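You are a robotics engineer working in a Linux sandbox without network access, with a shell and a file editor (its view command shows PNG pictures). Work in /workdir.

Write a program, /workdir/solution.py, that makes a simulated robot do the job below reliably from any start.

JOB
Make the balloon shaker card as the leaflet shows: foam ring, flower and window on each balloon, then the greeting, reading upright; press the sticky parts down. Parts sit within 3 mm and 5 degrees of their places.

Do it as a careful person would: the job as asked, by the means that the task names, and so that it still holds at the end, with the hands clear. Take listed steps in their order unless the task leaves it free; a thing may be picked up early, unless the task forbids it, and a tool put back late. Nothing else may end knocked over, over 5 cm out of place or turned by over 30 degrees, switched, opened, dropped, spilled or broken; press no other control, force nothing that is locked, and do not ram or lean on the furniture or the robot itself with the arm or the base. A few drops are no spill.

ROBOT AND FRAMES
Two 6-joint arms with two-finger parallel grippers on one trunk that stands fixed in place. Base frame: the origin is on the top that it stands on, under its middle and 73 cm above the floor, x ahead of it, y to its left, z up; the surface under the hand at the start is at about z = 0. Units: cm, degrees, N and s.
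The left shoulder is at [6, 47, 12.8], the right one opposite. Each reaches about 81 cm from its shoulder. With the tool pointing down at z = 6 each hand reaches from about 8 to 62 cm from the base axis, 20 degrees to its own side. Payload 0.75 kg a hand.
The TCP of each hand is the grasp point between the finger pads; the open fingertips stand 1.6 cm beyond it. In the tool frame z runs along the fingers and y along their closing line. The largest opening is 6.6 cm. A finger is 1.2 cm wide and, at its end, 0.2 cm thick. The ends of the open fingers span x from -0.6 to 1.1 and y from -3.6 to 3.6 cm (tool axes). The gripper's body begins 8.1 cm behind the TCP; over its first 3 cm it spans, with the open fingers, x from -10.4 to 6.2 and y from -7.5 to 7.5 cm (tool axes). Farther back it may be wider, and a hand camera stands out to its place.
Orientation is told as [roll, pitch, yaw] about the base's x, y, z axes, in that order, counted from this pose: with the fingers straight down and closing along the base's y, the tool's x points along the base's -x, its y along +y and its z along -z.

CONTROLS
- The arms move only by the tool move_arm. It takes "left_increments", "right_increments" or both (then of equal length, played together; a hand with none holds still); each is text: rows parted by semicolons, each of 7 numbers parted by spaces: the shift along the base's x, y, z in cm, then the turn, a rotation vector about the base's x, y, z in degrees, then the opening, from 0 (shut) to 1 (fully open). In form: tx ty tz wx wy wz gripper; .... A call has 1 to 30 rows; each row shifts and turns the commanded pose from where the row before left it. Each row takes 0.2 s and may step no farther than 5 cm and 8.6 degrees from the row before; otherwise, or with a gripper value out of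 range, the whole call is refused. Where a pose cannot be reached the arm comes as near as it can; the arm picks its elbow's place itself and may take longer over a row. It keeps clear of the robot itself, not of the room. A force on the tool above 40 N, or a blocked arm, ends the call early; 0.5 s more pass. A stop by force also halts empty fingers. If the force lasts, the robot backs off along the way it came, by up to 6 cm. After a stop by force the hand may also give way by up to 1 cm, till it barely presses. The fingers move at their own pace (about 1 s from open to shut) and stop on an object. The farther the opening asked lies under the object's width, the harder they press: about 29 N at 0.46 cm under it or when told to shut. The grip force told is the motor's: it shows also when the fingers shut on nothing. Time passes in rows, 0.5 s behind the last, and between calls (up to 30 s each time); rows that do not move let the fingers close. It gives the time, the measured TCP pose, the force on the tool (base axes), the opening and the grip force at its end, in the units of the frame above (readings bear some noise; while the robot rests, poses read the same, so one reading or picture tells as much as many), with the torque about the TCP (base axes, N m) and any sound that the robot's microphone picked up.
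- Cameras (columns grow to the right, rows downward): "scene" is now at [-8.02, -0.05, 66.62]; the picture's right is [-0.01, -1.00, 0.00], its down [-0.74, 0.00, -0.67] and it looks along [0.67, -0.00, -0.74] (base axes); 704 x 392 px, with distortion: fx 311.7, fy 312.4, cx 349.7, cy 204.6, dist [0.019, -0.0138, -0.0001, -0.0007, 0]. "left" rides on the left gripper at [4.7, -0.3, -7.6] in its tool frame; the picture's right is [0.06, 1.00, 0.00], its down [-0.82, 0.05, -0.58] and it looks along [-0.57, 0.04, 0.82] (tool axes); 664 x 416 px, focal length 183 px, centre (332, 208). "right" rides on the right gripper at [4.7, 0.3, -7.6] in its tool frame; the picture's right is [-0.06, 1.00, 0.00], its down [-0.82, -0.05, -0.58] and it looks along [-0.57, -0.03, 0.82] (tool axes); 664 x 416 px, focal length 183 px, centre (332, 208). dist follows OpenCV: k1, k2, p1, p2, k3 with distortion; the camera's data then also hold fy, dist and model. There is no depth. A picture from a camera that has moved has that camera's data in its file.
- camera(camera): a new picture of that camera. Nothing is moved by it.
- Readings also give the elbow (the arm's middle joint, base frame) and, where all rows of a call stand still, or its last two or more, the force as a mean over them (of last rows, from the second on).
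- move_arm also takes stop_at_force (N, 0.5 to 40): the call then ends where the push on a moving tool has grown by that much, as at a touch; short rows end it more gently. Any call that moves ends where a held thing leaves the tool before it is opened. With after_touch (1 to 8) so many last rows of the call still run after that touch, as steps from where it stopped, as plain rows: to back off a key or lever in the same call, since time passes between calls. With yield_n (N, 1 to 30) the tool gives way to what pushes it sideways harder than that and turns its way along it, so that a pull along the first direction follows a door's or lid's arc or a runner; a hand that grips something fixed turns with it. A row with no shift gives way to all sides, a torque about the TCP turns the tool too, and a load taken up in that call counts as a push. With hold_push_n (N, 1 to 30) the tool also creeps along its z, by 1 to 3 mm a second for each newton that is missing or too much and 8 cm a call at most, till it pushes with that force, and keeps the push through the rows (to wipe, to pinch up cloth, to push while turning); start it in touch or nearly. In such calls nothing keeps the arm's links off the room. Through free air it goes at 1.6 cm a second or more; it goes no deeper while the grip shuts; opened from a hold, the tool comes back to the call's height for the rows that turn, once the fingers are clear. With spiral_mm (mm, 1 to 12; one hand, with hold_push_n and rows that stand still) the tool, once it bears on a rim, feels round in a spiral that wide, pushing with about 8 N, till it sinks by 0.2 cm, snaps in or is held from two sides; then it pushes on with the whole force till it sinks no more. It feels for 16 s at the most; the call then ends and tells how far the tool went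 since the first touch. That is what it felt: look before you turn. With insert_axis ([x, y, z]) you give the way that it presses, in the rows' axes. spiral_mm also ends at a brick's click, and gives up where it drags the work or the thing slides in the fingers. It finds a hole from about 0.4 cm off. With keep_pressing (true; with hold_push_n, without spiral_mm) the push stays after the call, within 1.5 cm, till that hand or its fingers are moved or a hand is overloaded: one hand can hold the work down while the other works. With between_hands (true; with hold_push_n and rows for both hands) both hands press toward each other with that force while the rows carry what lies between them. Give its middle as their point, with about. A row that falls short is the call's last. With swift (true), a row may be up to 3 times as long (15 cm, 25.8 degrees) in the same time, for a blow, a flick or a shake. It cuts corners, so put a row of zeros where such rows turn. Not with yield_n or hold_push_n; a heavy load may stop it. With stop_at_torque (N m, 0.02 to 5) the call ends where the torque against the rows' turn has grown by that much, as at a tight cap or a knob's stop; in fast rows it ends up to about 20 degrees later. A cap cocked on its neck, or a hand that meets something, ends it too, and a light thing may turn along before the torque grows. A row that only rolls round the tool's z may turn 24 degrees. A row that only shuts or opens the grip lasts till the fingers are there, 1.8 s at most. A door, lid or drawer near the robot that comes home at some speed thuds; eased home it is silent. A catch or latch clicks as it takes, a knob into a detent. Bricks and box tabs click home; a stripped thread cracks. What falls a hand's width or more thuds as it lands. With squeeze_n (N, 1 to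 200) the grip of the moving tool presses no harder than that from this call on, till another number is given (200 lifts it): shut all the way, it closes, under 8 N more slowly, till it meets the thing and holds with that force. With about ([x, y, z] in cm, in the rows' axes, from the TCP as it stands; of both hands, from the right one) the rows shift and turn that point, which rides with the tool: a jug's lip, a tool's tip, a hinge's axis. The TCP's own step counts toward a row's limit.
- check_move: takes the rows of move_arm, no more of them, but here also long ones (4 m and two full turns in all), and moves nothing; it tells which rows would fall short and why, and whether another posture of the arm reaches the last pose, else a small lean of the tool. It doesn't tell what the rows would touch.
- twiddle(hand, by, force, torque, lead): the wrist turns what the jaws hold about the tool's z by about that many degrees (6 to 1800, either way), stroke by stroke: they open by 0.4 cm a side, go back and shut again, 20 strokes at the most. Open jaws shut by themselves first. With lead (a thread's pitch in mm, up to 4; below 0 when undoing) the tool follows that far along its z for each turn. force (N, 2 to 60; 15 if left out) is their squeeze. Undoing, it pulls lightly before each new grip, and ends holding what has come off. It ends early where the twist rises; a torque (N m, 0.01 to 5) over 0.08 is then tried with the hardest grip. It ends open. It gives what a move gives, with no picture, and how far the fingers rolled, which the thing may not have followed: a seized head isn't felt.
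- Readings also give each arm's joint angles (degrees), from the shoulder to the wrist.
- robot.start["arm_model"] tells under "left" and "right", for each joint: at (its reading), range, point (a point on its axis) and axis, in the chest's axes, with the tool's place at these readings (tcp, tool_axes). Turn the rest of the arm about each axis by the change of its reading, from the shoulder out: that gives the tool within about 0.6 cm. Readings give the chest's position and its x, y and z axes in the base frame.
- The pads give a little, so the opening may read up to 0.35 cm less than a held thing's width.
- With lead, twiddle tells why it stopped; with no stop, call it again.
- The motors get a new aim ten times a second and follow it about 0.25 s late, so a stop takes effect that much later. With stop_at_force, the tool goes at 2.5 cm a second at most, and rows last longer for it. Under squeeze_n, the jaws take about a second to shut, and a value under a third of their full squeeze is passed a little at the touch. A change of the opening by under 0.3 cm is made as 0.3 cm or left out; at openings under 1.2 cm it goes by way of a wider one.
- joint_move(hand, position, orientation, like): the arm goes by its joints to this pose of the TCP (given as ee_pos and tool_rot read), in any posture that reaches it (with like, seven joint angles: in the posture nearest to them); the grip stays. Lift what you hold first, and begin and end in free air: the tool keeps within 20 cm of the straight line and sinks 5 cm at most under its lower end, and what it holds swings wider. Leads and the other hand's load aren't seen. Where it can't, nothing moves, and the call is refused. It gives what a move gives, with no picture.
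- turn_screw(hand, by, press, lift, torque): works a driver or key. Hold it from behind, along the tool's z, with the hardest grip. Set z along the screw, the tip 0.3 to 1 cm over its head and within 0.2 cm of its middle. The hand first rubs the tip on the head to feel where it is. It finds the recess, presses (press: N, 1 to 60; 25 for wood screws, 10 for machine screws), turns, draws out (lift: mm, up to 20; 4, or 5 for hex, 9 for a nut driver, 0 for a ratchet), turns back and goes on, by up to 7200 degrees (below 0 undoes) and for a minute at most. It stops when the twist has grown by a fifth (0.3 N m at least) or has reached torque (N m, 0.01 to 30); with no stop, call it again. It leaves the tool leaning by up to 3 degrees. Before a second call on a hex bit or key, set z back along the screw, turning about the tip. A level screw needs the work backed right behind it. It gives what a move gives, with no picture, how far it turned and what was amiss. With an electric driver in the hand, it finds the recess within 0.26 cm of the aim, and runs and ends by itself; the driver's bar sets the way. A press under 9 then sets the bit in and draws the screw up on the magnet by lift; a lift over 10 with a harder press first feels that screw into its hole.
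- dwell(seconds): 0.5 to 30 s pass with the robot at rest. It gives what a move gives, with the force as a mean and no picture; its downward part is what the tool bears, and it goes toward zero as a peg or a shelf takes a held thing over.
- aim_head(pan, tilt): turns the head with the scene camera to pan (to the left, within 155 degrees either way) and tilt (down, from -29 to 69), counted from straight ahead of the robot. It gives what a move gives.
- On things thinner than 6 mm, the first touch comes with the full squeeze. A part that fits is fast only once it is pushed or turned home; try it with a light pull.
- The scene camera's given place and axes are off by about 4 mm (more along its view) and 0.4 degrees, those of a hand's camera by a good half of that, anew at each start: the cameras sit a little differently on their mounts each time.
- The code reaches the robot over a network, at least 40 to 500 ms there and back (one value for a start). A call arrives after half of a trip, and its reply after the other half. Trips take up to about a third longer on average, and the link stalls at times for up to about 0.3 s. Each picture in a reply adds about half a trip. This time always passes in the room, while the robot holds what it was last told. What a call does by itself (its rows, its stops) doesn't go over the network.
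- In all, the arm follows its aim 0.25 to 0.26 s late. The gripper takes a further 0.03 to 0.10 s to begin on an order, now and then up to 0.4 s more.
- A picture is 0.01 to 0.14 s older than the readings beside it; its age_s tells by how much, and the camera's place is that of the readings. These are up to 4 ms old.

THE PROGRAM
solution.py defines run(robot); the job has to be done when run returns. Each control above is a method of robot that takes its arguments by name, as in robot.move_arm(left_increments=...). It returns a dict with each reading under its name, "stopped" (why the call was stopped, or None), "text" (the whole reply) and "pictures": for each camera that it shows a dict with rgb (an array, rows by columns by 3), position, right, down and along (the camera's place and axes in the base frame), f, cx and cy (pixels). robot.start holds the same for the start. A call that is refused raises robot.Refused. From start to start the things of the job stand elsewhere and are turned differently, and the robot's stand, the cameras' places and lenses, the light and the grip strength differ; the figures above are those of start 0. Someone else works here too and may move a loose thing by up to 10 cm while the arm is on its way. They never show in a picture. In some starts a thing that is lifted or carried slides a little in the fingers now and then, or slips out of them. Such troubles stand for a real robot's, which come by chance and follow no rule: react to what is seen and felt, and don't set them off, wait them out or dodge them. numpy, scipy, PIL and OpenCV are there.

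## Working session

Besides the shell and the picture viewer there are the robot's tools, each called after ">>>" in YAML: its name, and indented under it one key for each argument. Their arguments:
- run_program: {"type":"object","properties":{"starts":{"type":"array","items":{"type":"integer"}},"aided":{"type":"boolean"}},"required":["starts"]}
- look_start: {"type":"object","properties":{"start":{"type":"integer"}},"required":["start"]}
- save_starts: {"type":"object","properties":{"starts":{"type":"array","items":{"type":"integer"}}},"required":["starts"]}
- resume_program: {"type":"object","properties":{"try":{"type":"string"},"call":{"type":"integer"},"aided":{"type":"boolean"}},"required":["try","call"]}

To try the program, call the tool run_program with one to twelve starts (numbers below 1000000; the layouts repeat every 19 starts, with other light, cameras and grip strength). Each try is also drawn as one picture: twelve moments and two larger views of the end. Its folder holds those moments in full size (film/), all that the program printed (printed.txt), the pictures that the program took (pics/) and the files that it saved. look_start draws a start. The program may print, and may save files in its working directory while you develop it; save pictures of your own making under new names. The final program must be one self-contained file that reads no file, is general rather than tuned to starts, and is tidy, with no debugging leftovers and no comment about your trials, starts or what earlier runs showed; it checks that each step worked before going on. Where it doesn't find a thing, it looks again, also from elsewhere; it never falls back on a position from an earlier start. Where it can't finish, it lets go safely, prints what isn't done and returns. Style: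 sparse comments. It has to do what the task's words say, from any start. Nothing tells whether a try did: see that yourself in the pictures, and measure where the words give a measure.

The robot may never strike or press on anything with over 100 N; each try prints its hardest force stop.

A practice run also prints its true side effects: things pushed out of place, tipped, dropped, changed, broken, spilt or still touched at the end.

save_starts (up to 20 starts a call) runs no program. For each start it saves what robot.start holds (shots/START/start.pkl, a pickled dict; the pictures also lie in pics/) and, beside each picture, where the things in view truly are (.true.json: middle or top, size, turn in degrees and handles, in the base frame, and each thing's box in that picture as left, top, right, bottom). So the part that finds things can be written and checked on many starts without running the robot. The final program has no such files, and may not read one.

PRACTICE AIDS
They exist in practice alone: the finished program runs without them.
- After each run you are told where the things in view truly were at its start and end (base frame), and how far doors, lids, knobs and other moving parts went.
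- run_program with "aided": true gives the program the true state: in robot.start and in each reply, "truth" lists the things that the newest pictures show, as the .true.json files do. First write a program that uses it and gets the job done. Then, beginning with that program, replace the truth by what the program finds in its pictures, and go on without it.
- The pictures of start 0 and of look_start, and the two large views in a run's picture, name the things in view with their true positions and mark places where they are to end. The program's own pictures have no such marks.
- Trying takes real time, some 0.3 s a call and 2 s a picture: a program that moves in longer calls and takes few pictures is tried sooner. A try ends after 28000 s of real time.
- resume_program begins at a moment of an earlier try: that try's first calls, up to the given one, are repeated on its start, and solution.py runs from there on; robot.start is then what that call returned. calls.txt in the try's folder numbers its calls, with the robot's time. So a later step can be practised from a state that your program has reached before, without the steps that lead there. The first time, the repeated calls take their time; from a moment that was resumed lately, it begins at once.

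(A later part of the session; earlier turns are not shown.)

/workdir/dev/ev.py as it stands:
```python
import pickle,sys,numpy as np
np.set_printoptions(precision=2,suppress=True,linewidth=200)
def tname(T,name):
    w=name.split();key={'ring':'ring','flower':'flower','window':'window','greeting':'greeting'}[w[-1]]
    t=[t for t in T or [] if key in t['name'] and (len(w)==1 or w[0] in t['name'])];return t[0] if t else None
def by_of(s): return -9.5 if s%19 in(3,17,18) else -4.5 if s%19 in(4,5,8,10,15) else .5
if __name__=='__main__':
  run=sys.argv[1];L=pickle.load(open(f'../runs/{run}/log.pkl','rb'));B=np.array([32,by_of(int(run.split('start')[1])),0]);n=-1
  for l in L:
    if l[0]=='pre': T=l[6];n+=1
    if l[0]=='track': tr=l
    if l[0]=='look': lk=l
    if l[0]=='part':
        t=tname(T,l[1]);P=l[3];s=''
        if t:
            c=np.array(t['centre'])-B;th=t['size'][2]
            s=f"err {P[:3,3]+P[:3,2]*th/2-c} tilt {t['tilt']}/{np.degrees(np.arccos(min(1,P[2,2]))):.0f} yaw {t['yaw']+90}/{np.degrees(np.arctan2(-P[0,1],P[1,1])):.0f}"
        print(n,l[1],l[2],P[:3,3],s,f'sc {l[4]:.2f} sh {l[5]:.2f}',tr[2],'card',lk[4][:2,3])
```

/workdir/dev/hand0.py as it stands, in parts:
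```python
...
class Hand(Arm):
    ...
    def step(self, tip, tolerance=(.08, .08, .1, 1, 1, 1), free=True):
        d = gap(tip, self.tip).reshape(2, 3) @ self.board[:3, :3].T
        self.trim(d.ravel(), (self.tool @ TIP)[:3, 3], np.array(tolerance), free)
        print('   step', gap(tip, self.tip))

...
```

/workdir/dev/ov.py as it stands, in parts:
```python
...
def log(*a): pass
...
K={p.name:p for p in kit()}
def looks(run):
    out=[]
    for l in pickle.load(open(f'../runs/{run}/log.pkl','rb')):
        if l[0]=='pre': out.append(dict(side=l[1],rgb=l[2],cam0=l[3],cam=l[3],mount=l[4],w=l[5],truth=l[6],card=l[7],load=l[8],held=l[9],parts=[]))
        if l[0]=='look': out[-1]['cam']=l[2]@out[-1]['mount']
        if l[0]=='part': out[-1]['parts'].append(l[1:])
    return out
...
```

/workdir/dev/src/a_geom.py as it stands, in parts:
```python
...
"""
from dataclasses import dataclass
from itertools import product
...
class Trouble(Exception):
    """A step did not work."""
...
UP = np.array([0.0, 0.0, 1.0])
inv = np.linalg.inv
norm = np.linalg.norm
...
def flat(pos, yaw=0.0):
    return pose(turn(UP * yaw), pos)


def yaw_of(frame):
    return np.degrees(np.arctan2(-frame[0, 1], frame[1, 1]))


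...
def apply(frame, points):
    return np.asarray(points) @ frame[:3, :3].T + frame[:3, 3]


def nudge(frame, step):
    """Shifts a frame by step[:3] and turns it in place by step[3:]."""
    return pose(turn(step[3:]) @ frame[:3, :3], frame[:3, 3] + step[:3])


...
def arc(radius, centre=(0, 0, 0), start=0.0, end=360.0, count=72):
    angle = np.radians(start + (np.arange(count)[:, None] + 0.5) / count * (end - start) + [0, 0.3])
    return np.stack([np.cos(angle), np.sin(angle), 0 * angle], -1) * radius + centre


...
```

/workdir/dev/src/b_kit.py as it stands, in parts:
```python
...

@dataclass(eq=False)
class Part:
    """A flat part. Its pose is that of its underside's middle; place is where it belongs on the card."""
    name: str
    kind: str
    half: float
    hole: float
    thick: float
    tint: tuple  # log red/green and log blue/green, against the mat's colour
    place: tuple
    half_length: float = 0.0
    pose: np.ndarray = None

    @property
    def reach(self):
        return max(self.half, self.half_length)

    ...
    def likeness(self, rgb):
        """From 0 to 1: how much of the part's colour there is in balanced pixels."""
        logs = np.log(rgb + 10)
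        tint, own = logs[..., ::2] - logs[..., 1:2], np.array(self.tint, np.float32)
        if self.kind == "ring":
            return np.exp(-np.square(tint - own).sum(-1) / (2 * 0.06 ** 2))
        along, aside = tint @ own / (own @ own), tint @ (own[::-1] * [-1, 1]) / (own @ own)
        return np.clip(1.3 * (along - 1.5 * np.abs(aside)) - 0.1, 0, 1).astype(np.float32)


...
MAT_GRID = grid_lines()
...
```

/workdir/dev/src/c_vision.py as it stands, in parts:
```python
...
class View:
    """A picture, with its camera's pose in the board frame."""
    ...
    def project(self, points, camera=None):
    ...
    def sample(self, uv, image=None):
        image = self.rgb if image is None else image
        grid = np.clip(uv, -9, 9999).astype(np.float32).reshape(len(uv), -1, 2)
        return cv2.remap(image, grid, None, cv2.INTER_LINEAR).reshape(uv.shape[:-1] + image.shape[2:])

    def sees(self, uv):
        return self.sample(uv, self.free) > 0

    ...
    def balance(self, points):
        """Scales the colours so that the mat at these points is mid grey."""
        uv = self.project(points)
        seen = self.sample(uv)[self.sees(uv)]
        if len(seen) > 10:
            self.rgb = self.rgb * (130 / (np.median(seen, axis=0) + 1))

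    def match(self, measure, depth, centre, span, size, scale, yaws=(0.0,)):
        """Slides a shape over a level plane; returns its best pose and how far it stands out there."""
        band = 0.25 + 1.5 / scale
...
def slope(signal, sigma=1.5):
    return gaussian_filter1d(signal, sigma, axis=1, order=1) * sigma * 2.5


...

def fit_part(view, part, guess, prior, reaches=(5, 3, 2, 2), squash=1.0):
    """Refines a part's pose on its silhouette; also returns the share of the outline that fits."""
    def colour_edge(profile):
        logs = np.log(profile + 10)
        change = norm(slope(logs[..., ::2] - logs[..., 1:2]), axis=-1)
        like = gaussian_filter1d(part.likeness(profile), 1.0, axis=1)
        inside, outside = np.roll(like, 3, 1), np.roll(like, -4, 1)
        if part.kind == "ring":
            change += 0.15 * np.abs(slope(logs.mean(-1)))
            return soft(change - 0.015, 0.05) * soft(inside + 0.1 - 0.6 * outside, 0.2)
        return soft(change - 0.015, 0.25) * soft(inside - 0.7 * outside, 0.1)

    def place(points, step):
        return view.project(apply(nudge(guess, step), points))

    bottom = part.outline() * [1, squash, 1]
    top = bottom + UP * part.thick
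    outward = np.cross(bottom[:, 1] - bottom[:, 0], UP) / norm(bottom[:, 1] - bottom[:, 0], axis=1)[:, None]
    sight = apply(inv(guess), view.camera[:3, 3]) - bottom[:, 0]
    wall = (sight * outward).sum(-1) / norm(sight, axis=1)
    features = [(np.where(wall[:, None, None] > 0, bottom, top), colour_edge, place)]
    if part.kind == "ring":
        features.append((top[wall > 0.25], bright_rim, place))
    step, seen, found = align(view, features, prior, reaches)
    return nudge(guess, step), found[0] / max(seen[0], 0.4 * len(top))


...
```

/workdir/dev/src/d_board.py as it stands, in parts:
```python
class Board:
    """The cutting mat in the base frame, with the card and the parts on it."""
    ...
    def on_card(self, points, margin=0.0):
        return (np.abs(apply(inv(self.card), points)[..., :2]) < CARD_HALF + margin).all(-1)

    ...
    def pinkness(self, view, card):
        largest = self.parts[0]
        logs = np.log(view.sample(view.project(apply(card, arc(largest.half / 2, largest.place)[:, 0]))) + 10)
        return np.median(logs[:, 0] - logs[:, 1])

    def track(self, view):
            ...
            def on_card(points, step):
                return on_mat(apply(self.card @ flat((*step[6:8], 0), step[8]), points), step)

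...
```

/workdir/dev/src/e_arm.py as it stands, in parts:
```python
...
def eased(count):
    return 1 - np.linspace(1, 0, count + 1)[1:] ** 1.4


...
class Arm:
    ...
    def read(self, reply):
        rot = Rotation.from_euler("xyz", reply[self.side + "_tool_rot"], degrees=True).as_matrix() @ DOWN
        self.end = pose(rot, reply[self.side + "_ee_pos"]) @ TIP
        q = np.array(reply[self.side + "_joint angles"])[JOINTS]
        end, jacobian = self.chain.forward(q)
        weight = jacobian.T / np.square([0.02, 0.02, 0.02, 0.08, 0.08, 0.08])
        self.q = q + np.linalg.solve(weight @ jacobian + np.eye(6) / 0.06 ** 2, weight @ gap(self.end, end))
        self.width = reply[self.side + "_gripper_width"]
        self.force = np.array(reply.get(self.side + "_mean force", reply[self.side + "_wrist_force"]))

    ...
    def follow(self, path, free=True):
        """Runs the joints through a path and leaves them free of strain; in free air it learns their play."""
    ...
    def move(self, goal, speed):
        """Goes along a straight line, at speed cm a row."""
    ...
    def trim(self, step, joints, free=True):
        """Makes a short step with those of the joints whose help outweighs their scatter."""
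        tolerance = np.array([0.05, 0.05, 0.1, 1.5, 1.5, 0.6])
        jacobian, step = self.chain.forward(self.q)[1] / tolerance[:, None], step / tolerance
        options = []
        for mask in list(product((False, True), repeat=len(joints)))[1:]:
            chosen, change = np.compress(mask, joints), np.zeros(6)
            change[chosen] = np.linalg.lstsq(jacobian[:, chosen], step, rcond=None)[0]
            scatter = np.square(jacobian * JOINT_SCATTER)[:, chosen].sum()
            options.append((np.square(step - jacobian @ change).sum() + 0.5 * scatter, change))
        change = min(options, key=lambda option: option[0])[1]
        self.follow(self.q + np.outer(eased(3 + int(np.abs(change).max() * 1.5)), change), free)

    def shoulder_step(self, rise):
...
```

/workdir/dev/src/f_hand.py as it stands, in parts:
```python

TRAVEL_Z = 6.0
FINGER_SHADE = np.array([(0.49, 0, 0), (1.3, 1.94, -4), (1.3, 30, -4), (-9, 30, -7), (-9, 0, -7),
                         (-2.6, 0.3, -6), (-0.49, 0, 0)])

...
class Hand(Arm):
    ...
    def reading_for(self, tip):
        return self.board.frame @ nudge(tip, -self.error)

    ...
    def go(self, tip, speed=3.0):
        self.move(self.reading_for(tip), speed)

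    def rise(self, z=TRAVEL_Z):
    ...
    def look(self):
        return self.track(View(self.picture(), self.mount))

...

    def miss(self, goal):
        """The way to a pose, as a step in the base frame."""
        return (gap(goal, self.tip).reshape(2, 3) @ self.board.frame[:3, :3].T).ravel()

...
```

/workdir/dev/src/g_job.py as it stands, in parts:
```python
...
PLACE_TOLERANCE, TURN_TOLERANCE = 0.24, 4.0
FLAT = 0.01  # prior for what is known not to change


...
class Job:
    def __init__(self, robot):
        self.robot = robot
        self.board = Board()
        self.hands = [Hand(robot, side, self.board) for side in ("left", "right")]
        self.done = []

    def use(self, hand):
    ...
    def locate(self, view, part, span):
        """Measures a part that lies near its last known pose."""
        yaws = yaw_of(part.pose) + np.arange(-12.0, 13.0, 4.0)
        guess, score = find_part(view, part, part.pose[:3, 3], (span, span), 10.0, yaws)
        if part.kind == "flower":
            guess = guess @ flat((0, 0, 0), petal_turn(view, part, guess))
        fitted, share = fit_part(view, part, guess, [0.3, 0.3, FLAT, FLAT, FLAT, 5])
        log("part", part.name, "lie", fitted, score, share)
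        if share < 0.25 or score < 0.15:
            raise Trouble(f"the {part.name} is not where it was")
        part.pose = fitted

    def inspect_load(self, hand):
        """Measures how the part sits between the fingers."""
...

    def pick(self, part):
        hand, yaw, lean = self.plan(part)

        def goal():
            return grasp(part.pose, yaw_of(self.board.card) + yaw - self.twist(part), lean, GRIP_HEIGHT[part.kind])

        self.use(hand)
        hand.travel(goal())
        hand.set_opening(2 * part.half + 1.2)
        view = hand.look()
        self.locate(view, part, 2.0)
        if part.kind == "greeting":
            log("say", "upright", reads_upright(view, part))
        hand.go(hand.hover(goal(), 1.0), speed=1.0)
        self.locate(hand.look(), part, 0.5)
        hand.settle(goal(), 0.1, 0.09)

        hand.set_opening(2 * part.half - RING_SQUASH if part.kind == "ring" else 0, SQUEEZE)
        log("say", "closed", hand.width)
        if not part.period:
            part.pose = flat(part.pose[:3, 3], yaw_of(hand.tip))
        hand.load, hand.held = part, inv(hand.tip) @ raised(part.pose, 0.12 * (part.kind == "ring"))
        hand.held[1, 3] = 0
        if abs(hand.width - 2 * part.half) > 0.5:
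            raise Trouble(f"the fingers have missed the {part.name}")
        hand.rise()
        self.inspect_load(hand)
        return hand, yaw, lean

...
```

```bash
cd /workdir/dev; python ev.py 015_start6; python ev.py 015_start3; cat ../runs/015_start6/say.txt | head -120
```

```text
1 large ring lie [ 1.5  14.98  2.6 ] err [-0.   -0.02 -0.05] tilt 0/0 yaw 0.0/0 sc 0.85 sh 0.76 [359  33  92] card [-2.73 -0.05]
2 large ring lie [ 1.5  14.97  2.6 ] err [ 0.   -0.03 -0.05] tilt 0/0 yaw 0.0/0 sc 0.77 sh 0.77 [281  21  82] card [-2.74 -0.05]
3 large ring held [ 1.63 14.93  6.76] err [0.03 0.03 0.01] tilt 1/2 yaw 0.0/-67 sc 0.00 sh 0.91 [333  50  76] card [-2.74 -0.05]
4 large ring held [-0.49  5.32  6.42] err [0.   0.02 0.07] tilt 1/2 yaw 0.0/-67 sc 0.00 sh 0.69 [279  48 121] card [-2.76 -0.03]
5 large ring held [-0.64  5.19  2.44] err [-0.05 -0.01 -0.01] tilt 1/1 yaw 0.0/-68 sc 0.00 sh 0.81 [134  43 123] card [-2.77 -0.02]
6 large ring lie [-0.79  5.23  1.8 ] err [ 0.01  0.03 -0.05] tilt 0/0 yaw 0.0/-0 sc 0.74 sh 0.67 [227  46 139] card [-2.78 -0.01]
7 large ring lie [-0.78  5.23  1.8 ] err [ 0.02  0.03 -0.05] tilt 0/0 yaw 0.0/-0 sc 0.66 sh 0.60 [180  23 125] card [-2.79 -0.  ]
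8 large ring lie [-0.79  5.23  1.8 ] err [ 0.01 -0.07 -0.05] tilt 0/0 yaw 0.0/-0 sc 0.45 sh 0.63 [203  19  74] card [-2.78  0.02]
10 medium ring lie [ -6.5 -15.    2.6] err [-0.    0.   -0.05] tilt 0/0 yaw 0.0/0 sc 0.81 sh 0.76 [277  39 127] card [-2.78  0.02]
11 medium ring lie [ -6.5  -14.99   2.6 ] err [ 0.    0.01 -0.05] tilt 0/0 yaw 0.0/0 sc 0.78 sh 0.74 [199  26 120] card [-2.78  0.02]
12 medium ring held [ -6.43 -14.97   5.91] err [ 0.07  0.03 -0.04] tilt 0/1 yaw 0.0/68 sc 0.00 sh 0.74 [225  36 106] card [-2.78  0.02]
13 medium ring held [ 0.17 -0.66  5.47] err [-0.03  0.04  0.02] tilt 1/1 yaw 0.0/68 sc 0.00 sh 0.51 [254  29  60] card [-2.8   0.03]
14 medium ring held [ 0.1  -0.61  2.38] err [-0.   -0.01  0.03] tilt 1/2 yaw 0.0/68 sc 0.00 sh 0.80 [159  39  66] card [-2.82  0.03]
15 medium ring lie [ 0.13 -0.63  1.8 ] err [ 0.03 -0.03 -0.05] tilt 0/0 yaw 0.0/-0 sc 0.64 sh 0.64 [226  37 111] card [-2.83  0.04]
16 medium ring lie [ 0.11 -0.64  1.8 ] err [ 0.01 -0.04 -0.05] tilt 0/0 yaw 0.0/-0 sc 0.68 sh 0.52 [144  15  82] card [-2.84  0.04]
17 medium ring lie [ 0.16 -0.65  1.8 ] err [ 0.06 -0.05 -0.05] tilt 0/0 yaw 0.0/-0 sc 0.65 sh 0.69 [166  18  74] card [-2.83  0.03]
18 small ring lie [-6.49 22.49  2.6 ] err [ 0.01 -0.01 -0.05] tilt 0/0 yaw 0.0/0 sc 0.77 sh 0.81 [285  44 120] card [-2.83  0.03]
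19 small ring lie [-6.49 22.48  2.6 ] err [ 0.01 -0.02 -0.05] tilt 0/0 yaw 0.0/0 sc 0.74 sh 0.81 [228  22 118] card [-2.83  0.03]
20 small ring held [-6.61 22.7   6.11] err [-0.02  0.    0.06] tilt 0/1 yaw 0.0/-67 sc 0.00 sh 0.92 [262  38 103] card [-2.83  0.03]
21 small ring held [-1.34 -5.45  5.  ] err [-0.05  0.04  0.05] tilt 2/2 yaw 1.0/-67 sc 0.00 sh 0.78 [177  57  63] card [-2.84  0.03]
22 small ring held [-1.21 -5.8   2.57] err [-0.02  0.11  0.02] tilt 0/2 yaw 0.0/-68 sc 0.00 sh 0.22 [119  49  64] card [-2.84  0.03]
1 large ring lie [ 1.5  14.98  2.6 ] err [ 0.   -0.02 -0.05] tilt 0/0 yaw 0.0/-0 sc 0.71 sh 0.79 [348  33  78] card [-2.72  0.05]
2 large ring lie [ 1.5  14.99  2.61] err [-0.   -0.01 -0.04] tilt 0/0 yaw 0.0/-0 sc 0.68 sh 0.75 [264  27  74] card [-2.73  0.04]
3 large ring held [ 1.68 14.62  6.95] err [-0.03  0.03  0.2 ] tilt 10/4 yaw -1.0/-67 sc 0.00 sh 0.57 [348  43  74] card [-2.73  0.04]
4 large ring held [-0.33  5.31  6.82] err [-0.05  0.02  0.17] tilt 10/5 yaw -1.0/-67 sc 0.00 sh 0.74 [291  42 112] card [-2.77  0.03]
5 large ring held [-0.69  5.25  2.19] err [0.   0.06 0.14] tilt 4/4 yaw -1.0/-67 sc 0.00 sh 0.70 [128  43 119] card [-2.78  0.03]
6 large ring lie [-0.71  5.22  1.8 ] err [-0.01 -0.08 -0.05] tilt 0/0 yaw -1.0/-0 sc 0.70 sh 0.60 [206  50 133] card [-2.79  0.04]
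8 large ring lie [-0.73  5.24  1.8 ] err [-0.03 -0.06 -0.05] tilt 0/0 yaw -1.0/-0 sc 0.49 sh 0.62 [167  29  71] card [-2.81  0.05]
9 large ring lie [-0.71  5.21  1.8 ] err [-0.01  0.01 -0.05] tilt 0/0 yaw -1.0/-0 sc 0.60 sh 0.65 [177  21  70] card [-2.8   0.04]
10 medium ring lie [ -6.5  -14.99   2.6 ] err [-0.    0.01 -0.05] tilt 0/0 yaw 0.0/0 sc 0.80 sh 0.72 [284  32 128] card [-2.8   0.04]
11 medium ring lie [ -6.51 -14.99   2.6 ] err [-0.01  0.01 -0.05] tilt 0/0 yaw 0.0/0 sc 0.77 sh 0.69 [182  22 122] card [-2.8   0.04]
survey large ring [ 1.8 15.   2.6] 0.47
survey medium ring [ -6.4 -15.    2.6] 0.61
survey small ring [-6.4 22.6  2.6] 0.56
survey gold flower [-6.4 30.4  2.6] 0.55
survey purple flower [  1.6 -30.6   2.6] 0.61
survey red flower [ 1.6 30.4  2.6] 0.49
survey pink window [  1.6 -23.6   2.6] 0.47
survey teal window [ 1.6 23.4  2.6] 0.39
survey orange window [  1.4 -15.    2.6] 0.43
survey greeting [ -6.4 -26.2   2.6] 0.48
plan large ring left -67.50 0
  settle [ 0.   -0.12  0.    0.1   0.02  0.06] 0.98
  settle [ 0.04 -0.18  0.   -0.02  0.16  0.06] -0.15
  settle [-0.1   0.02  0.    0.56  0.5  -0.04] -0.12
  settle [-0.02  0.03  0.    0.57  0.26 -0.04] -0.06
closed 5.32
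  settle [0.04 0.14 0.   0.13 0.07 0.34] 0.89
  settle [0.05 0.01 0.   0.06 0.23 0.43] 0.38
  settle [0.11 0.06 0.   0.1  0.08 0.13] 0.22
  settle [ 0.02 -0.08  0.   -0.13  0.3   0.22] 0.25
  settle [-0.04 -0.02  0.    0.05  0.52  0.32] 0.03
  settle [-0.08 -0.    0.    0.1   0.54  0.35] 0.44
  settle [-0.03 -0.19  0.   -0.4   0.42 -0.06] 0.10
  settle [-0.05  0.08  0.    0.31  0.48  0.15] 0.11
  settle [-0.03  0.04  0.    0.12  0.42 -0.16] 0.11
  settle [-0.01  0.05  0.    0.14  0.35 -0.16] -0.05
down [-0.01  0.04  0.    0.14  0.35 -0.16] 0.08
PLACED large ring 0.07 0.00
  settle [ 0.04  0.01  0.    0.27 -0.07  0.17] 1.56
  settle [ 0.06  0.02 -0.    0.38 -0.08  0.09] 0.24
  settle [ 0.07  0.02  0.    0.35 -0.17 -0.  ] 0.07
PRESS large ring [ 1.8  -5.39 18.64] [-0.1   0.07 -0.18  0.3   0.01 -0.3 ] [-0.16  0.02 -0.01]
  settle [ 0.01  0.04  0.   -1.73  0.36 -0.02] 1.64
  settle [ 0.07  0.06  0.   -1.77  0.45 -0.08] -0.02
PRESS large ring [ 4.86 -7.67 21.76] [-0.02  0.02 -0.04  0.1  -0.2  -0.01] [-0.09 -0.04  0.04]
plan medium ring right 67.50 0
  settle [-0.04 -0.1   0.    0.1  -0.01  0.08] 1.01
  settle [-0.06 -0.09 -0.    0.09  0.07  0.16] 0.09
  settle [-0.01  0.09  0.    0.47 -0.09 -0.05] 0.10
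  settle [ 0.    0.04  0.    0.37 -0.15 -0.05] 0.05
closed 4.52
  settle [ 0.14  0.11  0.    0.09 -0.11 -0.18] 0.50
  settle [-0.05  0.    0.   -0.25  0.35 -0.27] 0.52
  settle [ 0.   -0.03  0.   -0.28  0.21 -0.09] -0.03
  settle [ 0.03  0.04  0.   -0.2   0.32  0.02] 0.45
  settle [-0.01  0.03  0.   -0.4   0.55  0.02] 0.10
down [-0.01  0.03  0.   -0.4   0.55  0.02] 0.23
PLACED medium ring 0.07 0.00
  settle [ 0.03 -0.33  0.   -0.03  0.76 -0.17] 1.12
  settle [-0.06  0.14  0.    1.08  0.91 -0.28] 1.23
  settle [-0.01  0.09  0.    0.99  0.8  -0.27] 0.46
  settle [-0.01 -0.05  0.    0.61  0.93 -0.26] 0.00
PRESS medium ring [  7.41 -12.75  23.87] [-0.03  0.01 -0.1  -0.1  -0.01  0.1 ] [-0.01  0.04  0.  ]
  settle [ 0.19 -0.03  0.    0.33 -0.13  0.15] 1.36
  settle [ 0.2  -0.08  0.    0.16  0.    0.12] 0.11
  settle [ 0.12 -0.09  0.    0.11  0.17  0.23] 0.17
  settle [-0.02 -0.05  0.    0.1   0.53 -0.15] 0.29
  settle [-0.07  0.03  0.    0.38  0.63 -0.16] -0.12
PRESS medium ring [  6.82 -11.83  24.39] [ 0.   -0.04 -0.04 -0.1  -0.1  -0.01] [ 0.07 -0.07 -0.06]
plan small ring left -67.50 8
  settle [ 0.09 -0.11  0.   -0.03  0.03  0.  ] 1.04
  settle [ 0.19 -0.21  0.   -0.38 -0.03  0.07] -0.03
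  settle [ 0.06 -0.04  0.    0.01  0.05  0.17] 0.09
  settle [0.02 0.01 0.   0.28 0.24 0.17] -0.04
closed 3.76
  settle [ 0.19 -0.05  0.   -0.06 -0.13  0.09] 0.20
  settle [-0.05  0.11  0.    0.36  0.45  0.24] 0.30
  settle [-0.07 -0.02  0.    0.05  0.55  0.21] 0.13
Traceback (most recent call last):
  File "solution.py", line 1015, in run
    real_run(robot)
    ~~~~~~~~^^^^^^^
  File "solution.py", line 1001, in run
    Job(robot).run()
    ~~~~~~~~~~~~~~^^
  File "solution.py", line 994, in run
    self.place(part, *self.pick(part))
    ~~~~~~~~~~^^^^^^^^^^^^^^^^^^^^^^^^
  File "solution.py", line 950, in place
    self.inspect_load(hand)
    ~~~~~~~~~~~~~~~~~^^^^^^
  File "solution.py", line 904, in inspect_load
    raise Trouble(f"the {part.name} is not in the hand")
<run_path>.Trouble: the small ring is not in the hand
```

```bash
cd /workdir/dev; python ov.py 015_start6 14 20 21 22 015_start3 3 5
```

```text
(no output)
```

View /tmp/m.png

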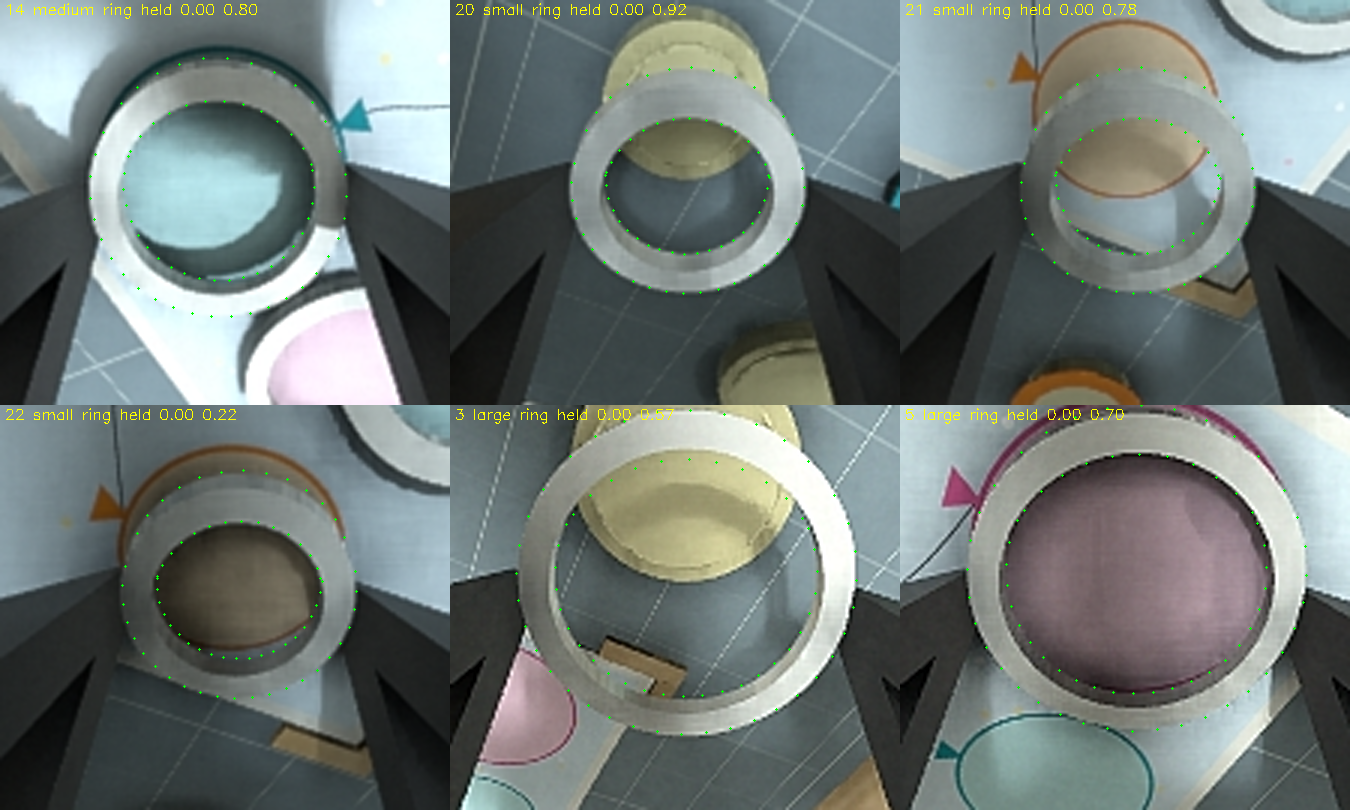

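```bash
cd /workdir/dev; cat > tint.py <<'E'
import sys
exec(open('ov.py').read().split("if __name__")[0])
np.set_printoptions(precision=2,suppress=True,linewidth=200)
for run in sys.argv[1:]:
  for i,l in enumerate(looks(run)):
    for name,kind,P,sc,sh in l['parts']:
        p=K[name]
        v=View(dict(rgb=l['rgb'],f=183,cx=332,cy=208),l['cam']);b=Board();b.card=l['card']
        tip=l['cam']@inv(l['mount'])
        pts=MAT_GRID[:,0]+[.9,.9,0];pts=pts[~b.on_card(pts,1.0)&(norm(pts-v.camera[:3,3],axis=1)<25)]
        uv=v.project(pts);seen=v.sample(uv)[v.sees(uv)];raw=v.rgb.copy()
        v.balance(pts)
        r=(p.half+p.hole)/2
        uv=v.project(apply(P,arc(r,UP*p.thick)[:,0]));c=v.sample(uv);lg=np.log(c+10);t=lg[:,::2]-lg[:,1:2]
        print(run,i,name,kind,'mat',np.median(seen,0),'ring raw',np.median(v.sample(uv,raw),0),'tint',np.median(t,0),np.percentile(t[:,0],[10,90]),np.percentile(t[:,1],[10,90]),f'{sh:.2f}')
E
python tint.py 015_start6 015_start3
```

```text
015_start6 1 large ring lie mat [73.22 84.76 86.5 ] ring raw [182.51 194.44 193.01] tint [ 0.08 -0.02] [0.08 0.09] [-0.03 -0.01] 0.76
015_start6 2 large ring lie mat [68.74 80.7  81.5 ] ring raw [171.56 182.37 181.64] tint [ 0.09 -0.01] [0.09 0.1 ] [-0.03 -0.01] 0.77
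015_start6 3 large ring held mat [79.68 93.11 93.65] ring raw [171.94 183.41 183.32] tint [ 0.09 -0.01] [0.08 0.1 ] [-0.02  0.  ] 0.91
015_start6 4 large ring held mat [81.22 92.3  92.64] ring raw [152.92 163.65 163.21] tint [ 0.06 -0.01] [0.06 0.07] [-0.04 -0.  ] 0.69
015_start6 5 large ring held mat [82.53 96.09 99.34] ring raw [143.84 151.81 149.03] tint [ 0.09 -0.05] [0.08 0.09] [-0.07 -0.03] 0.81
015_start6 6 large ring lie mat [74.19 88.21 91.21] ring raw [140.1  149.84 146.58] tint [ 0.11 -0.05] [0.1  0.12] [-0.08 -0.04] 0.67
015_start6 7 large ring lie mat [67.27 79.41 81.68] ring raw [151.99 162.19 159.3 ] tint [ 0.1  -0.04] [0.09 0.11] [-0.07 -0.03] 0.60
015_start6 8 large ring lie mat [66.58 79.48 81.66] ring raw [111.68 116.96 111.31] tint [ 0.12 -0.06] [0.11 0.13] [-0.08 -0.03] 0.63
015_start6 10 medium ring lie mat [123.95 134.66 137.48] ring raw [239.52 249.23 249.46] tint [ 0.04 -0.02] [0.03 0.05] [-0.05 -0.02] 0.76
015_start6 11 medium ring lie mat [112.78 117.45 111.17] ring raw [228.59 239.99 239.55] tint [-0.01  0.05] [-0.01  0.  ] [0.01 0.06] 0.74
015_start6 12 medium ring held mat [123.03 131.36 125.12] ring raw [211.82 223.26 223.63] tint [0.01 0.04] [0.01 0.02] [0.   0.05] 0.74
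015_start6 13 medium ring held mat [86.33 97.36 98.  ] ring raw [215.21 227.59 227.97] tint [ 0.07 -0.01] [0.06 0.08] [-0.05 -0.  ] 0.51
015_start6 14 medium ring held mat [82.   95.   96.25] ring raw [214.13 226.54 227.11] tint [ 0.09 -0.01] [0.09 0.11] [-0.06 -0.01] 0.80
015_start6 15 medium ring lie mat [ 85.81  98.25 100.88] ring raw [236.81 245.16 245.79] tint [ 0.1  -0.02] [0.08 0.1 ] [-0.07 -0.02] 0.64
015_start6 16 medium ring lie mat [59.12 68.   69.03] ring raw [150.76 160.31 158.03] tint [ 0.07 -0.03] [0.07 0.08] [-0.05 -0.02] 0.52
015_start6 17 medium ring lie mat [63.1  69.4  63.34] ring raw [109.25 114.75 109.79] tint [0.04 0.05] [0.03 0.05] [0.04 0.09] 0.69
015_start6 18 small ring lie mat [ 89.74 103.46 102.38] ring raw [171.79 182.18 181.19] tint [0.08 0.  ] [0.08 0.1 ] [-0.01  0.01] 0.81
015_start6 19 small ring lie mat [78.88 92.34 89.03] ring raw [172.4  183.16 181.52] tint [0.09 0.03] [0.09 0.1 ] [0.02 0.04] 0.81
015_start6 20 small ring held mat [100.   117.77 112.27] ring raw [152.83 163.84 162.35] tint [0.09 0.04] [0.09 0.1 ] [0.03 0.05] 0.92
015_start6 21 small ring held mat [59.33 66.8  63.49] ring raw [134.38 143.01 142.03] tint [0.05 0.03] [0.04 0.06] [-0.    0.05] 0.78
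015_start6 22 small ring held mat [51.47 59.   55.  ] ring raw [115.78 122.73 119.84] tint [0.07 0.04] [0.06 0.08] [0.02 0.07] 0.22
015_start3 1 large ring lie mat [106.05 119.33 119.56] ring raw [199.62 204.58 194.47] tint [ 0.1  -0.05] [0.09 0.11] [-0.07 -0.01] 0.79
015_start3 2 large ring lie mat [ 93.85 106.75 103.25] ring raw [180.65 183.9  175.61] tint [ 0.1  -0.01] [0.1  0.11] [-0.04  0.  ] 0.75
015_start3 3 large ring held mat [111.22 126.86 122.75] ring raw [179.8  184.13 175.11] tint [ 0.11 -0.02] [0.09 0.12] [-0.05  0.01] 0.57
015_start3 4 large ring held mat [121.55 138.34 131.05] ring raw [138.65 141.58 133.69] tint [0.1 0. ] [0.09 0.11] [-0.02  0.02] 0.74
015_start3 5 large ring held mat [112.64 127.54 129.62] ring raw [161.   164.21 155.03] tint [ 0.1  -0.06] [0.08 0.11] [-0.09 -0.05] 0.70
015_start3 6 large ring lie mat [111.99 125.95 126.36] ring raw [183.77 188.27 177.59] tint [ 0.09 -0.05] [0.08 0.1 ] [-0.07 -0.04] 0.60
015_start3 8 large ring lie mat [106.47 123.   121.07] ring raw [230.48 237.64 227.67] tint [ 0.11 -0.03] [0.11 0.14] [-0.05 -0.  ] 0.62
015_start3 9 large ring lie mat [102.16 122.69 117.64] ring raw [230.55 237.38 228.  ] tint [0.15 0.  ] [0.15 0.16] [-0.03  0.01] 0.65
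015_start3 10 medium ring lie mat [119.66 131.85 127.96] ring raw [232.41 238.67 230.07] tint [ 0.07 -0.01] [0.06 0.07] [-0.03 -0.  ] 0.72
015_start3 11 medium ring lie mat [ 97.   102.81  93.8 ] ring raw [203.65 210.13 202.18] tint [0.03 0.05] [0.02 0.04] [0.01 0.05] 0.69
```

```bash
cd /workdir/dev; python - <<'E'
import pickle,numpy as np
for run in ('015_start3','015_start6'):
  L=pickle.load(open(f'../runs/{run}/log.pkl','rb'))
  for l in L:
    if l[0]=='move':
        r=l[3];s=l[1]
        print(s[0],r['clock'],r[s+'_ee_pos'][2],'w',r[s+'_gripper_width'],'f',r[s+'_finger_force'],(r['stopped'] or '')[:30],end=' | ')
    if l[0]=='say' and l[1] in('closed','PLACED','plan'): print('\n',l[1:3])
  print()
E
tail -5 ../runs/015_start3/calls.txt | cut -c1-400
```

```text
 ('plan', 'large ring')
l 9.3 12.34 w 6.6 f 0.1  | l 10.3 12.35 w 6.6 f 0.0  | l 13.6 7.65 w 6.6 f 0.0  | l 14.6 7.64 w 6.6 f 0.0  | l 17.6 5.5 w 6.6 f 0.1  | l 20.6 4.9 w 6.6 f 0.0  | l 22.9 4.99 w 6.6 f 0.0  | l 25.4 4.51 w 6.6 f 0.0  | l 27.8 4.58 w 6.6 f 0.0  | l 30.2 4.63 w 6.6 f 0.0  | l 32.6 4.78 w 5.48 f 7.7 stopped in row 2 (left hand):  | l 33.4 4.82 w 5.54 f 5.6  | 
 ('closed', 5.54)
l 36.8 8.96 w 5.54 f 5.4  | l 40.6 8.88 w 5.54 f 6.1  | l 44.2 4.9 w 5.54 f 6.0  | l 46.6 4.28 w 5.54 f 6.3  | l 49.0 4.37 w 5.54 f 5.4  | l 51.4 4.33 w 5.54 f 5.8  | l 53.8 4.33 w 5.54 f 5.1  | l 56.4 4.44 w 5.54 f 5.5  | l 58.8 4.41 w 5.54 f 4.6  | l 61.2 4.13 w 5.54 f 5.1  | l 63.6 4.62 w 5.54 f 5.0  | l 66.0 4.47 w 5.54 f 5.0  | l 68.4 4.41 w 5.54 f 5.6  | l 71.0 4.16 w 5.54 f 5.3  | l 72.0 4.1 w 6.34 f 0.1  | l 75.3 6.11 w 6.34 f 0.0  | 
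 ('PLACED', 'large ring')
l 78.5 7.55 w 6.34 f 0.1  | l 81.7 15.9 w 6.34 f 0.0  | r 88.1 12.2 w 6.6 f 0.0  | r 89.1 12.21 w 6.6 f 0.1  | r 92.3 6.85 w 6.6 f 0.1  | r 94.9 5.4 w 6.6 f 0.1  | r 96.1 5.4 w 4.79 f 0.0  | r 99.1 3.92 w 4.79 f 0.1  | r 102.5 3.87 w 4.79 f 0.0  | r 104.1 3.94 w 4.79 f 0.0  | r 107.1 5.28 w 4.79 f 0.0  | r 113.3 5.33 w 4.79 f 0.0  | r 114.3 5.35 w 4.79 f 0.0  | r 117.2 4.4 w 4.79 f 0.0  | r 119.6 4.5 w 4.79 f 0.1  | r 122.0 4.05 w 4.79 f 0.0  | r 124.4 3.93 w 4.79 f 0.0  | r 127.8 3.92 w 4.79 f 0.0  | r 129.3 3.92 w 4.79 f 0.0  | r 132.3 5.8 w 4.79 f 0.1  | 
 ('plan', 'medium ring')
r 135.3 7.44 w 4.79 f 0.0  | r 140.3 7.82 w 4.79 f 0.0  | r 141.5 7.83 w 6.01 f 0.0  | r 144.8 5.32 w 6.01 f 0.1  | r 147.3 5.36 w 6.01 f 0.1  | r 150.4 4.25 w 6.01 f 0.1  | r 152.9 4.29 w 6.01 f 0.0  | r 154.9 4.32 w 4.52 f 1.8  | 
 ('closed', 4.52)
r 157.2 6.02 w 4.52 f 1.6 stopped in row 7 (right hand): | 

 ('plan', 'large ring')
l 9.4 12.61 w 6.6 f 0.0  | l 10.3 12.62 w 6.6 f 0.0  | l 13.6 7.58 w 6.6 f 0.2  | l 14.5 7.6 w 6.6 f 0.0  | l 17.7 5.44 w 6.6 f 0.1  | l 20.5 4.31 w 6.6 f 0.0  | l 22.9 4.34 w 6.6 f 0.2  | l 25.3 4.4 w 6.6 f 0.1  | l 27.8 4.41 w 5.32 f 0.8 stopped in row 2 (left hand):  | l 28.6 4.43 w 5.32 f 1.4  | 
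 ('closed', 5.32)
l 32.0 8.41 w 5.32 f 0.7  | l 35.4 8.09 w 5.32 f 1.1  | l 38.8 4.99 w 5.32 f 0.7  | l 41.4 4.47 w 5.32 f 1.3  | l 43.8 4.31 w 5.32 f 0.7  | l 46.2 4.34 w 5.32 f 1.6  | l 48.5 4.12 w 5.32 f 1.0  | l 51.2 3.78 w 5.32 f 0.8  | l 53.6 3.79 w 5.32 f 0.7  | l 56.0 3.79 w 5.32 f 0.6  | l 58.4 3.63 w 5.32 f 0.9  | l 59.6 3.65 w 6.32 f 0.0  | l 62.8 5.98 w 6.32 f 0.1  | 
 ('PLACED', 'large ring')
l 66.2 5.71 w 6.32 f 0.0  | l 67.3 5.71 w 4.8 f 0.1  | l 70.3 4.39 w 4.8 f 0.0  | l 72.7 4.22 w 4.8 f 0.1  | l 76.1 4.04 w 4.8 f 0.0  | l 77.5 4.09 w 4.8 f 0.1  | l 80.5 5.82 w 4.8 f 0.0  | l 86.5 5.73 w 4.8 f 0.0  | l 87.5 5.76 w 4.8 f 0.0  | l 90.5 4.1 w 4.84 f 0.3  | l 93.8 4.06 w 4.8 f 0.1  | l 95.2 4.1 w 4.8 f 0.3  | l 98.2 5.88 w 4.8 f 0.1  | 
 ('plan', 'medium ring')
l 101.2 7.6 w 4.8 f 0.1  | l 104.5 15.74 w 4.8 f 0.1  | r 110.7 12.52 w 6.6 f 0.0  | r 111.7 12.55 w 6.6 f 0.1  | r 114.9 7.55 w 6.6 f 0.0  | r 116.1 7.55 w 6.0 f 0.0  | r 119.0 5.44 w 6.0 f 0.1  | r 122.0 4.52 w 6.0 f 0.0  | r 124.4 4.53 w 6.0 f 0.0  | r 126.8 4.48 w 6.0 f 0.1  | r 128.8 4.53 w 4.52 f 2.1  | 
 ('closed', 4.52)
r 132.2 7.66 w 4.52 f 1.2  | r 136.1 7.23 w 4.52 f 1.6  | r 139.3 4.62 w 4.52 f 2.0  | r 141.7 4.64 w 4.52 f 1.4  | r 144.1 4.09 w 4.52 f 1.7  | r 146.7 3.74 w 4.52 f 0.9  | r 147.8 3.73 w 5.52 f 0.1  | r 151.0 6.14 w 5.52 f 0.0  | 
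 ('PLACED', 'medium ring')
r 154.0 7.62 w 5.52 f 0.2  | r 157.2 15.95 w 5.52 f 0.1  | l 163.8 12.69 w 4.8 f 0.0  | l 166.8 7.33 w 4.8 f 0.0  | l 169.4 5.22 w 4.8 f 0.1  | l 170.6 5.28 w 4.0 f 0.1  | l 173.4 5.39 w 4.0 f 0.1  | l 176.0 4.62 w 4.0 f 0.0  | l 178.3 4.16 w 4.0 f 0.1  | l 181.7 4.06 w 3.96 f 0.1  | l 183.1 4.1 w 4.0 f 0.1  | l 186.1 5.81 w 4.0 f 0.1  | l 191.9 5.55 w 4.0 f 0.0  | l 192.9 5.54 w 4.0 f 0.1  | l 195.6 4.3 w 4.0 f 0.1  | l 198.0 4.36 w 4.0 f 0.1  | l 200.4 4.48 w 4.0 f 0.0  | l 202.8 4.07 w 4.0 f 0.1  | l 206.2 4.03 w 4.0 f 0.0  | l 207.8 4.07 w 4.0 f 0.0  | l 210.8 5.85 w 4.0 f 0.1  | 
 ('plan', 'small ring')
l 213.8 7.65 w 4.0 f 0.0  | l 218.8 8.38 w 4.0 f 0.0  | l 220.1 8.37 w 5.2 f 0.1  | l 223.2 5.65 w 5.2 f 0.1  | l 226.2 4.58 w 5.2 f 0.0  | l 228.8 4.7 w 5.2 f 0.2  | l 231.2 4.57 w 5.2 f 0.0  | l 233.2 4.64 w 3.76 f 2.0  | 
 ('closed', 3.76)
l 236.5 7.9 w 3.76 f 2.6  | l 241.8 6.86 w 3.76 f 2.0  | l 244.9 4.52 w 3.76 f 2.9  | l 247.3 4.61 w 3.76 f 2.8  | l 249.7 4.45 w 3.76 f 2.6  | 
70 147.3 s move_arm
71 150.4 s move_arm
72 152.9 s move_arm
73 154.9 s move_arm
74 157.2 s move_arm
```

```bash
cd /workdir/dev; python - <<'E'
import re
def sub(f,a,b,c=1):
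    s=open(f).read(); assert a in s,(f,a); open(f,'w').write(s.replace(a,b,c))
sub('src/a_geom.py','from dataclasses import dataclass','from contextlib import suppress\nfrom dataclasses import dataclass')
# white balance by the mode
sub('src/c_vision.py','''        seen = self.sample(uv)[self.sees(uv)]
        if len(seen) > 10:
            self.rgb = self.rgb * (130 / (np.median(seen, axis=0) + 1))
''','''        seen = self.sample(uv)[self.sees(uv)]
        if len(seen) > 10:
            tints = tint_of(seen)
            alike = norm(tints[:, None] - tints, axis=-1) < 0.025
            self.rgb = self.rgb * (130 / (np.median(seen[alike[alike.sum(1).argmax()]], axis=0) + 1))
''')
sub('src/b_kit.py','''@dataclass(eq=False)''','''def tint_of(rgb):
    """Log red/green and log blue/green."""
    logs = np.log(rgb + 10)
    return logs[..., ::2] - logs[..., 1:2]


@dataclass(eq=False)''')
sub('src/b_kit.py','''        logs = np.log(rgb + 10)
        tint, own = logs[..., ::2] - logs[..., 1:2], np.array(self.tint, np.float32)
''','''        tint, own = tint_of(rgb), np.array(self.tint, np.float32)
''')
sub('src/b_kit.py','tint: tuple  # log red/green and log blue/green, against the mat\'s colour','tint: tuple  # against the mat\'s colour')
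sub('src/c_vision.py','''        logs = np.log(profile + 10)
        change = norm(slope(logs[..., ::2] - logs[..., 1:2]), axis=-1)
''','''        change = norm(slope(tint_of(profile)), axis=-1)
''')
sub('src/c_vision.py','slope(logs.mean(-1))','slope(np.log(profile.mean(-1) + 10))')
sub('src/c_vision.py','''def fit_part(view, part, guess, prior, reaches=(5, 3, 2, 2), squash=1.0):
    """Refines a part's pose on its silhouette; also returns the share of the outline that fits."""
''','''def fit_part(view, part, guess, prior, reaches=(5, 3, 2, 2), squash=1.0, axes=np.eye(3)):
    """Refines a part's pose on its silhouette; also returns the share of the outline that fits."""
    def moved(step):
        return nudge(guess, (step.reshape(2, 3) @ axes.T).ravel())

''')
sub('src/c_vision.py','view.project(apply(nudge(guess, step), points))','view.project(apply(moved(step), points))')
sub('src/c_vision.py','return nudge(guess, step), found[0]','return moved(step), found[0]')
sub('src/d_board.py','''        logs = np.log(view.sample(view.project(apply(card, arc(largest.half / 2, largest.place)[:, 0]))) + 10)
        return np.median(logs[:, 0] - logs[:, 1])
''','''        points = apply(card, arc(largest.half / 2, largest.place)[:, 0])
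        return np.median(tint_of(view.sample(view.project(points)))[:, 0])
''')
sub('src/e_arm.py','''        self.follow(self.q + np.outer(eased(3 + int(np.abs(change).max() * 1.5)), change), free)
''','''        with suppress(Slip):
            self.follow(self.q + np.outer(eased(3 + int(np.abs(change).max() * 1.5)), change), free)
''')
sub('src/e_arm.py','''        self.force = np''','''        self.squeeze = reply[self.side + "_finger_force"]
        self.force = np''')
sub('src/f_hand.py','''        self.move(self.reading_for(tip), speed)
''','''        for _ in range(6):
            try:
                return self.move(self.reading_for(tip), speed)
            except Slip:
                if self.load:
                    self.inspect()
        raise Trouble("the load keeps slipping")
''')
sub('src/f_hand.py','''    def miss(self, goal):''','''    def inspect(self):
        """Measures how the load sits between the fingers."""
        view, part = self.look(), self.load
        squash = min(self.width / (2 * part.half), 1.0) if part.kind == "ring" else 1.0
        prior = [0.3, 0.1, 0.15, 1.5, 5, 5 if part.period else FIXED]
        fitted, share = fit_part(view, part, self.tip @ self.held, prior, (8, 5, 3, 2, 2), squash,
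                                 flat((0, 0, 0), yaw_of(self.tip))[:3, :3])
        log("part", part.name, "held", fitted, 0, share)
        if share < 0.1 or self.width < 2 * part.half - 0.8:
            raise Trouble(f"the {part.name} is not in the hand")
        self.held, part.pose = inv(self.tip) @ fitted, fitted

    def miss(self, goal):''')
sub('src/f_hand.py','TRAVEL_Z = 6.0\n','TRAVEL_Z = 6.0\nFIXED = 0.01  # prior for what is known not to change\n')
s=open('src/g_job.py').read()
s=re.sub(r'    def inspect_load.*?\n\n    def pick','    def pick',s,flags=re.S)
s=s.replace('self.inspect_load(hand)','hand.inspect()').replace('FLAT = 0.01  # prior for what is known not to change\n','').replace('FLAT','FIXED').replace('        self.done = []\n','').replace('share < 0.25 or score < 0.15','share < 0.1 or score < 0.1')
open('src/g_job.py','w').write(s)
E
cat src/[a-z]_*.py > ../solution.py; python -c "import ast;ast.parse(open('../solution.py').read())"; python t_scene.py | tail -25
```

```text
0 [31.99  0.68] -0.0 [-2.73 -0.04] -0.1 [313] [194] 0.45 0.48 0.50 0.58 0.62 0.44 0.45 0.39 0.44 0.58 0.7 1.0
1 [32.77  1.09] -0.3 [-2.74 -0.13] -0.2 [324] [194] 0.47 0.51 0.52 0.56 0.61 0.49 0.42 0.39 0.44 0.55 0.6 1.0
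2 [32.07  1.44] -0.3 [-2.71 -0.1 ] 0.0 [323] [194] 0.43!31.1 0.47!37.4 0.40 0.48 0.40 0.37 0.22 0.24 0.27 0.39 0.6 1.0
3 [31.99 -9.64] 0.3 [-2.72 -0.  ] -0.2 [325] [194] 0.41!31.0 0.46!37.4 0.42 0.49 0.53 0.39 0.39 0.28 0.38 0.50 0.7 1.0
4 [31.88 -4.88] 0.2 [-2.72  0.05] 0.0 [320] [194] 0.41 0.51 0.44 0.54 0.66 0.42 0.48 0.36 0.46 0.53 0.5 0.9
5 [31.7  -4.84] -0.2 [-2.73 -0.01] -0.1 [321] [194] 0.40!31.1 0.43 0.48 0.50 0.60 0.35 0.37 0.29 0.39 0.52 0.5 0.9
6 [32.38  0.76] -0.3 [-2.7  -0.06] 0.0 [324] [194] 0.45 0.48 0.50 0.54 0.64 0.45 0.48 0.36 0.44 0.55 0.6 1.0
7 [31.61  0.76] 0.2 [-2.68  0.01] -0.2 [320] [194] 0.41!31.0 0.45!37.6 0.39 0.41 0.44 0.35 0.30 0.22 0.31 0.41 0.5 0.9
8 [31.68 -4.32] -0.1 [-2.72 -0.03] -0.0 [326] [194] 0.46 0.47 0.49 0.61 0.62 0.50 0.42 0.44 0.42 0.54 0.5 0.9
9 [32.36  0.32] 0.3 [-2.71  0.09] -0.1 [321] [194] 0.43!30.8 0.40!37.6 0.44 0.53 0.55 0.42 0.37 0.36 0.40 0.44 0.6 0.9
10 [31.86 -4.94] -0.2 [-2.74  0.05] 0.0 [323] [188] 0.45 0.48 0.53 0.58 0.64 0.50 0.47 0.41 0.48 0.44 0.5 0.9
11 [31.62  0.47] -0.2 [-2.72 -0.04] -0.1 [324] [194] 0.47 0.51 0.46 0.56 0.67 0.46 0.50 0.38 0.48 0.54 0.6 0.9
12 [32.2   0.09] -0.0 [-2.72  0.07] -0.0 [325] [192] 0.45!0.4 0.45 0.49 0.57 0.55 0.47 0.35 0.36 0.40 0.50 0.6 1.0
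13 [32.28  0.57] -0.1 [-2.73 -0.02] 0.0 [322] [194] 0.43 0.50 0.51 0.64 0.63 0.57 0.46 0.52 0.48 0.57 0.5 0.9
14 [31.65  0.4 ] -0.4 [-2.72 -0.01] -0.0 [325] [194] 0.38 0.47 0.35 0.55 0.69 0.43 0.51 0.39 0.48 0.53 0.5 0.9
15 [31.94 -5.62] -0.1 [-2.72  0.07] -0.0 [325] [194] 0.39!30.9 0.45 0.38 0.48 0.63 0.39 0.41 0.29 0.41 0.52 0.6 1.0
16 [32.05  0.66] 0.3 [-2.71 -0.02] 0.0 [322] [189] 0.44 0.37 0.48 0.55 0.56 0.52 0.34 0.39 0.37 0.50 0.5 0.9
17 [32.46 -8.82] 0.3 [-2.72 -0.06] 0.0 [324] [194] 0.46 0.47 0.41 0.60 0.59 0.48 0.41 0.41 0.41 0.50 0.5 0.9
18 [32.68 -9.85] 0.1 [-2.72  0.1 ] -0.1 [325] [191] 0.46 0.48 0.53 0.66 0.63 0.58 0.46 0.51 0.47 0.53 0.6 1.0
1 [32.61  1.01] -0.3 [-2.75 -0.11] 0.2 [321] [194] 0.37!31.1 0.49 0.41 0.53 0.62 0.44 0.42 0.35 0.44 0.51 0.5 0.9
4 [31.79 -4.89] 0.2 [-2.72  0.05] 0.1 [321] [194] 0.43 0.46 0.44 0.55 0.59 0.36 0.44 0.35 0.43 0.49 0.5 0.9
17 [32.39 -8.72] 0.3 [-2.72 -0.07] -0.1 [324] [194] 0.44 0.47 0.42 0.55 0.61 0.31 0.46 0.35 0.43 0.48 0.6 1.0
```

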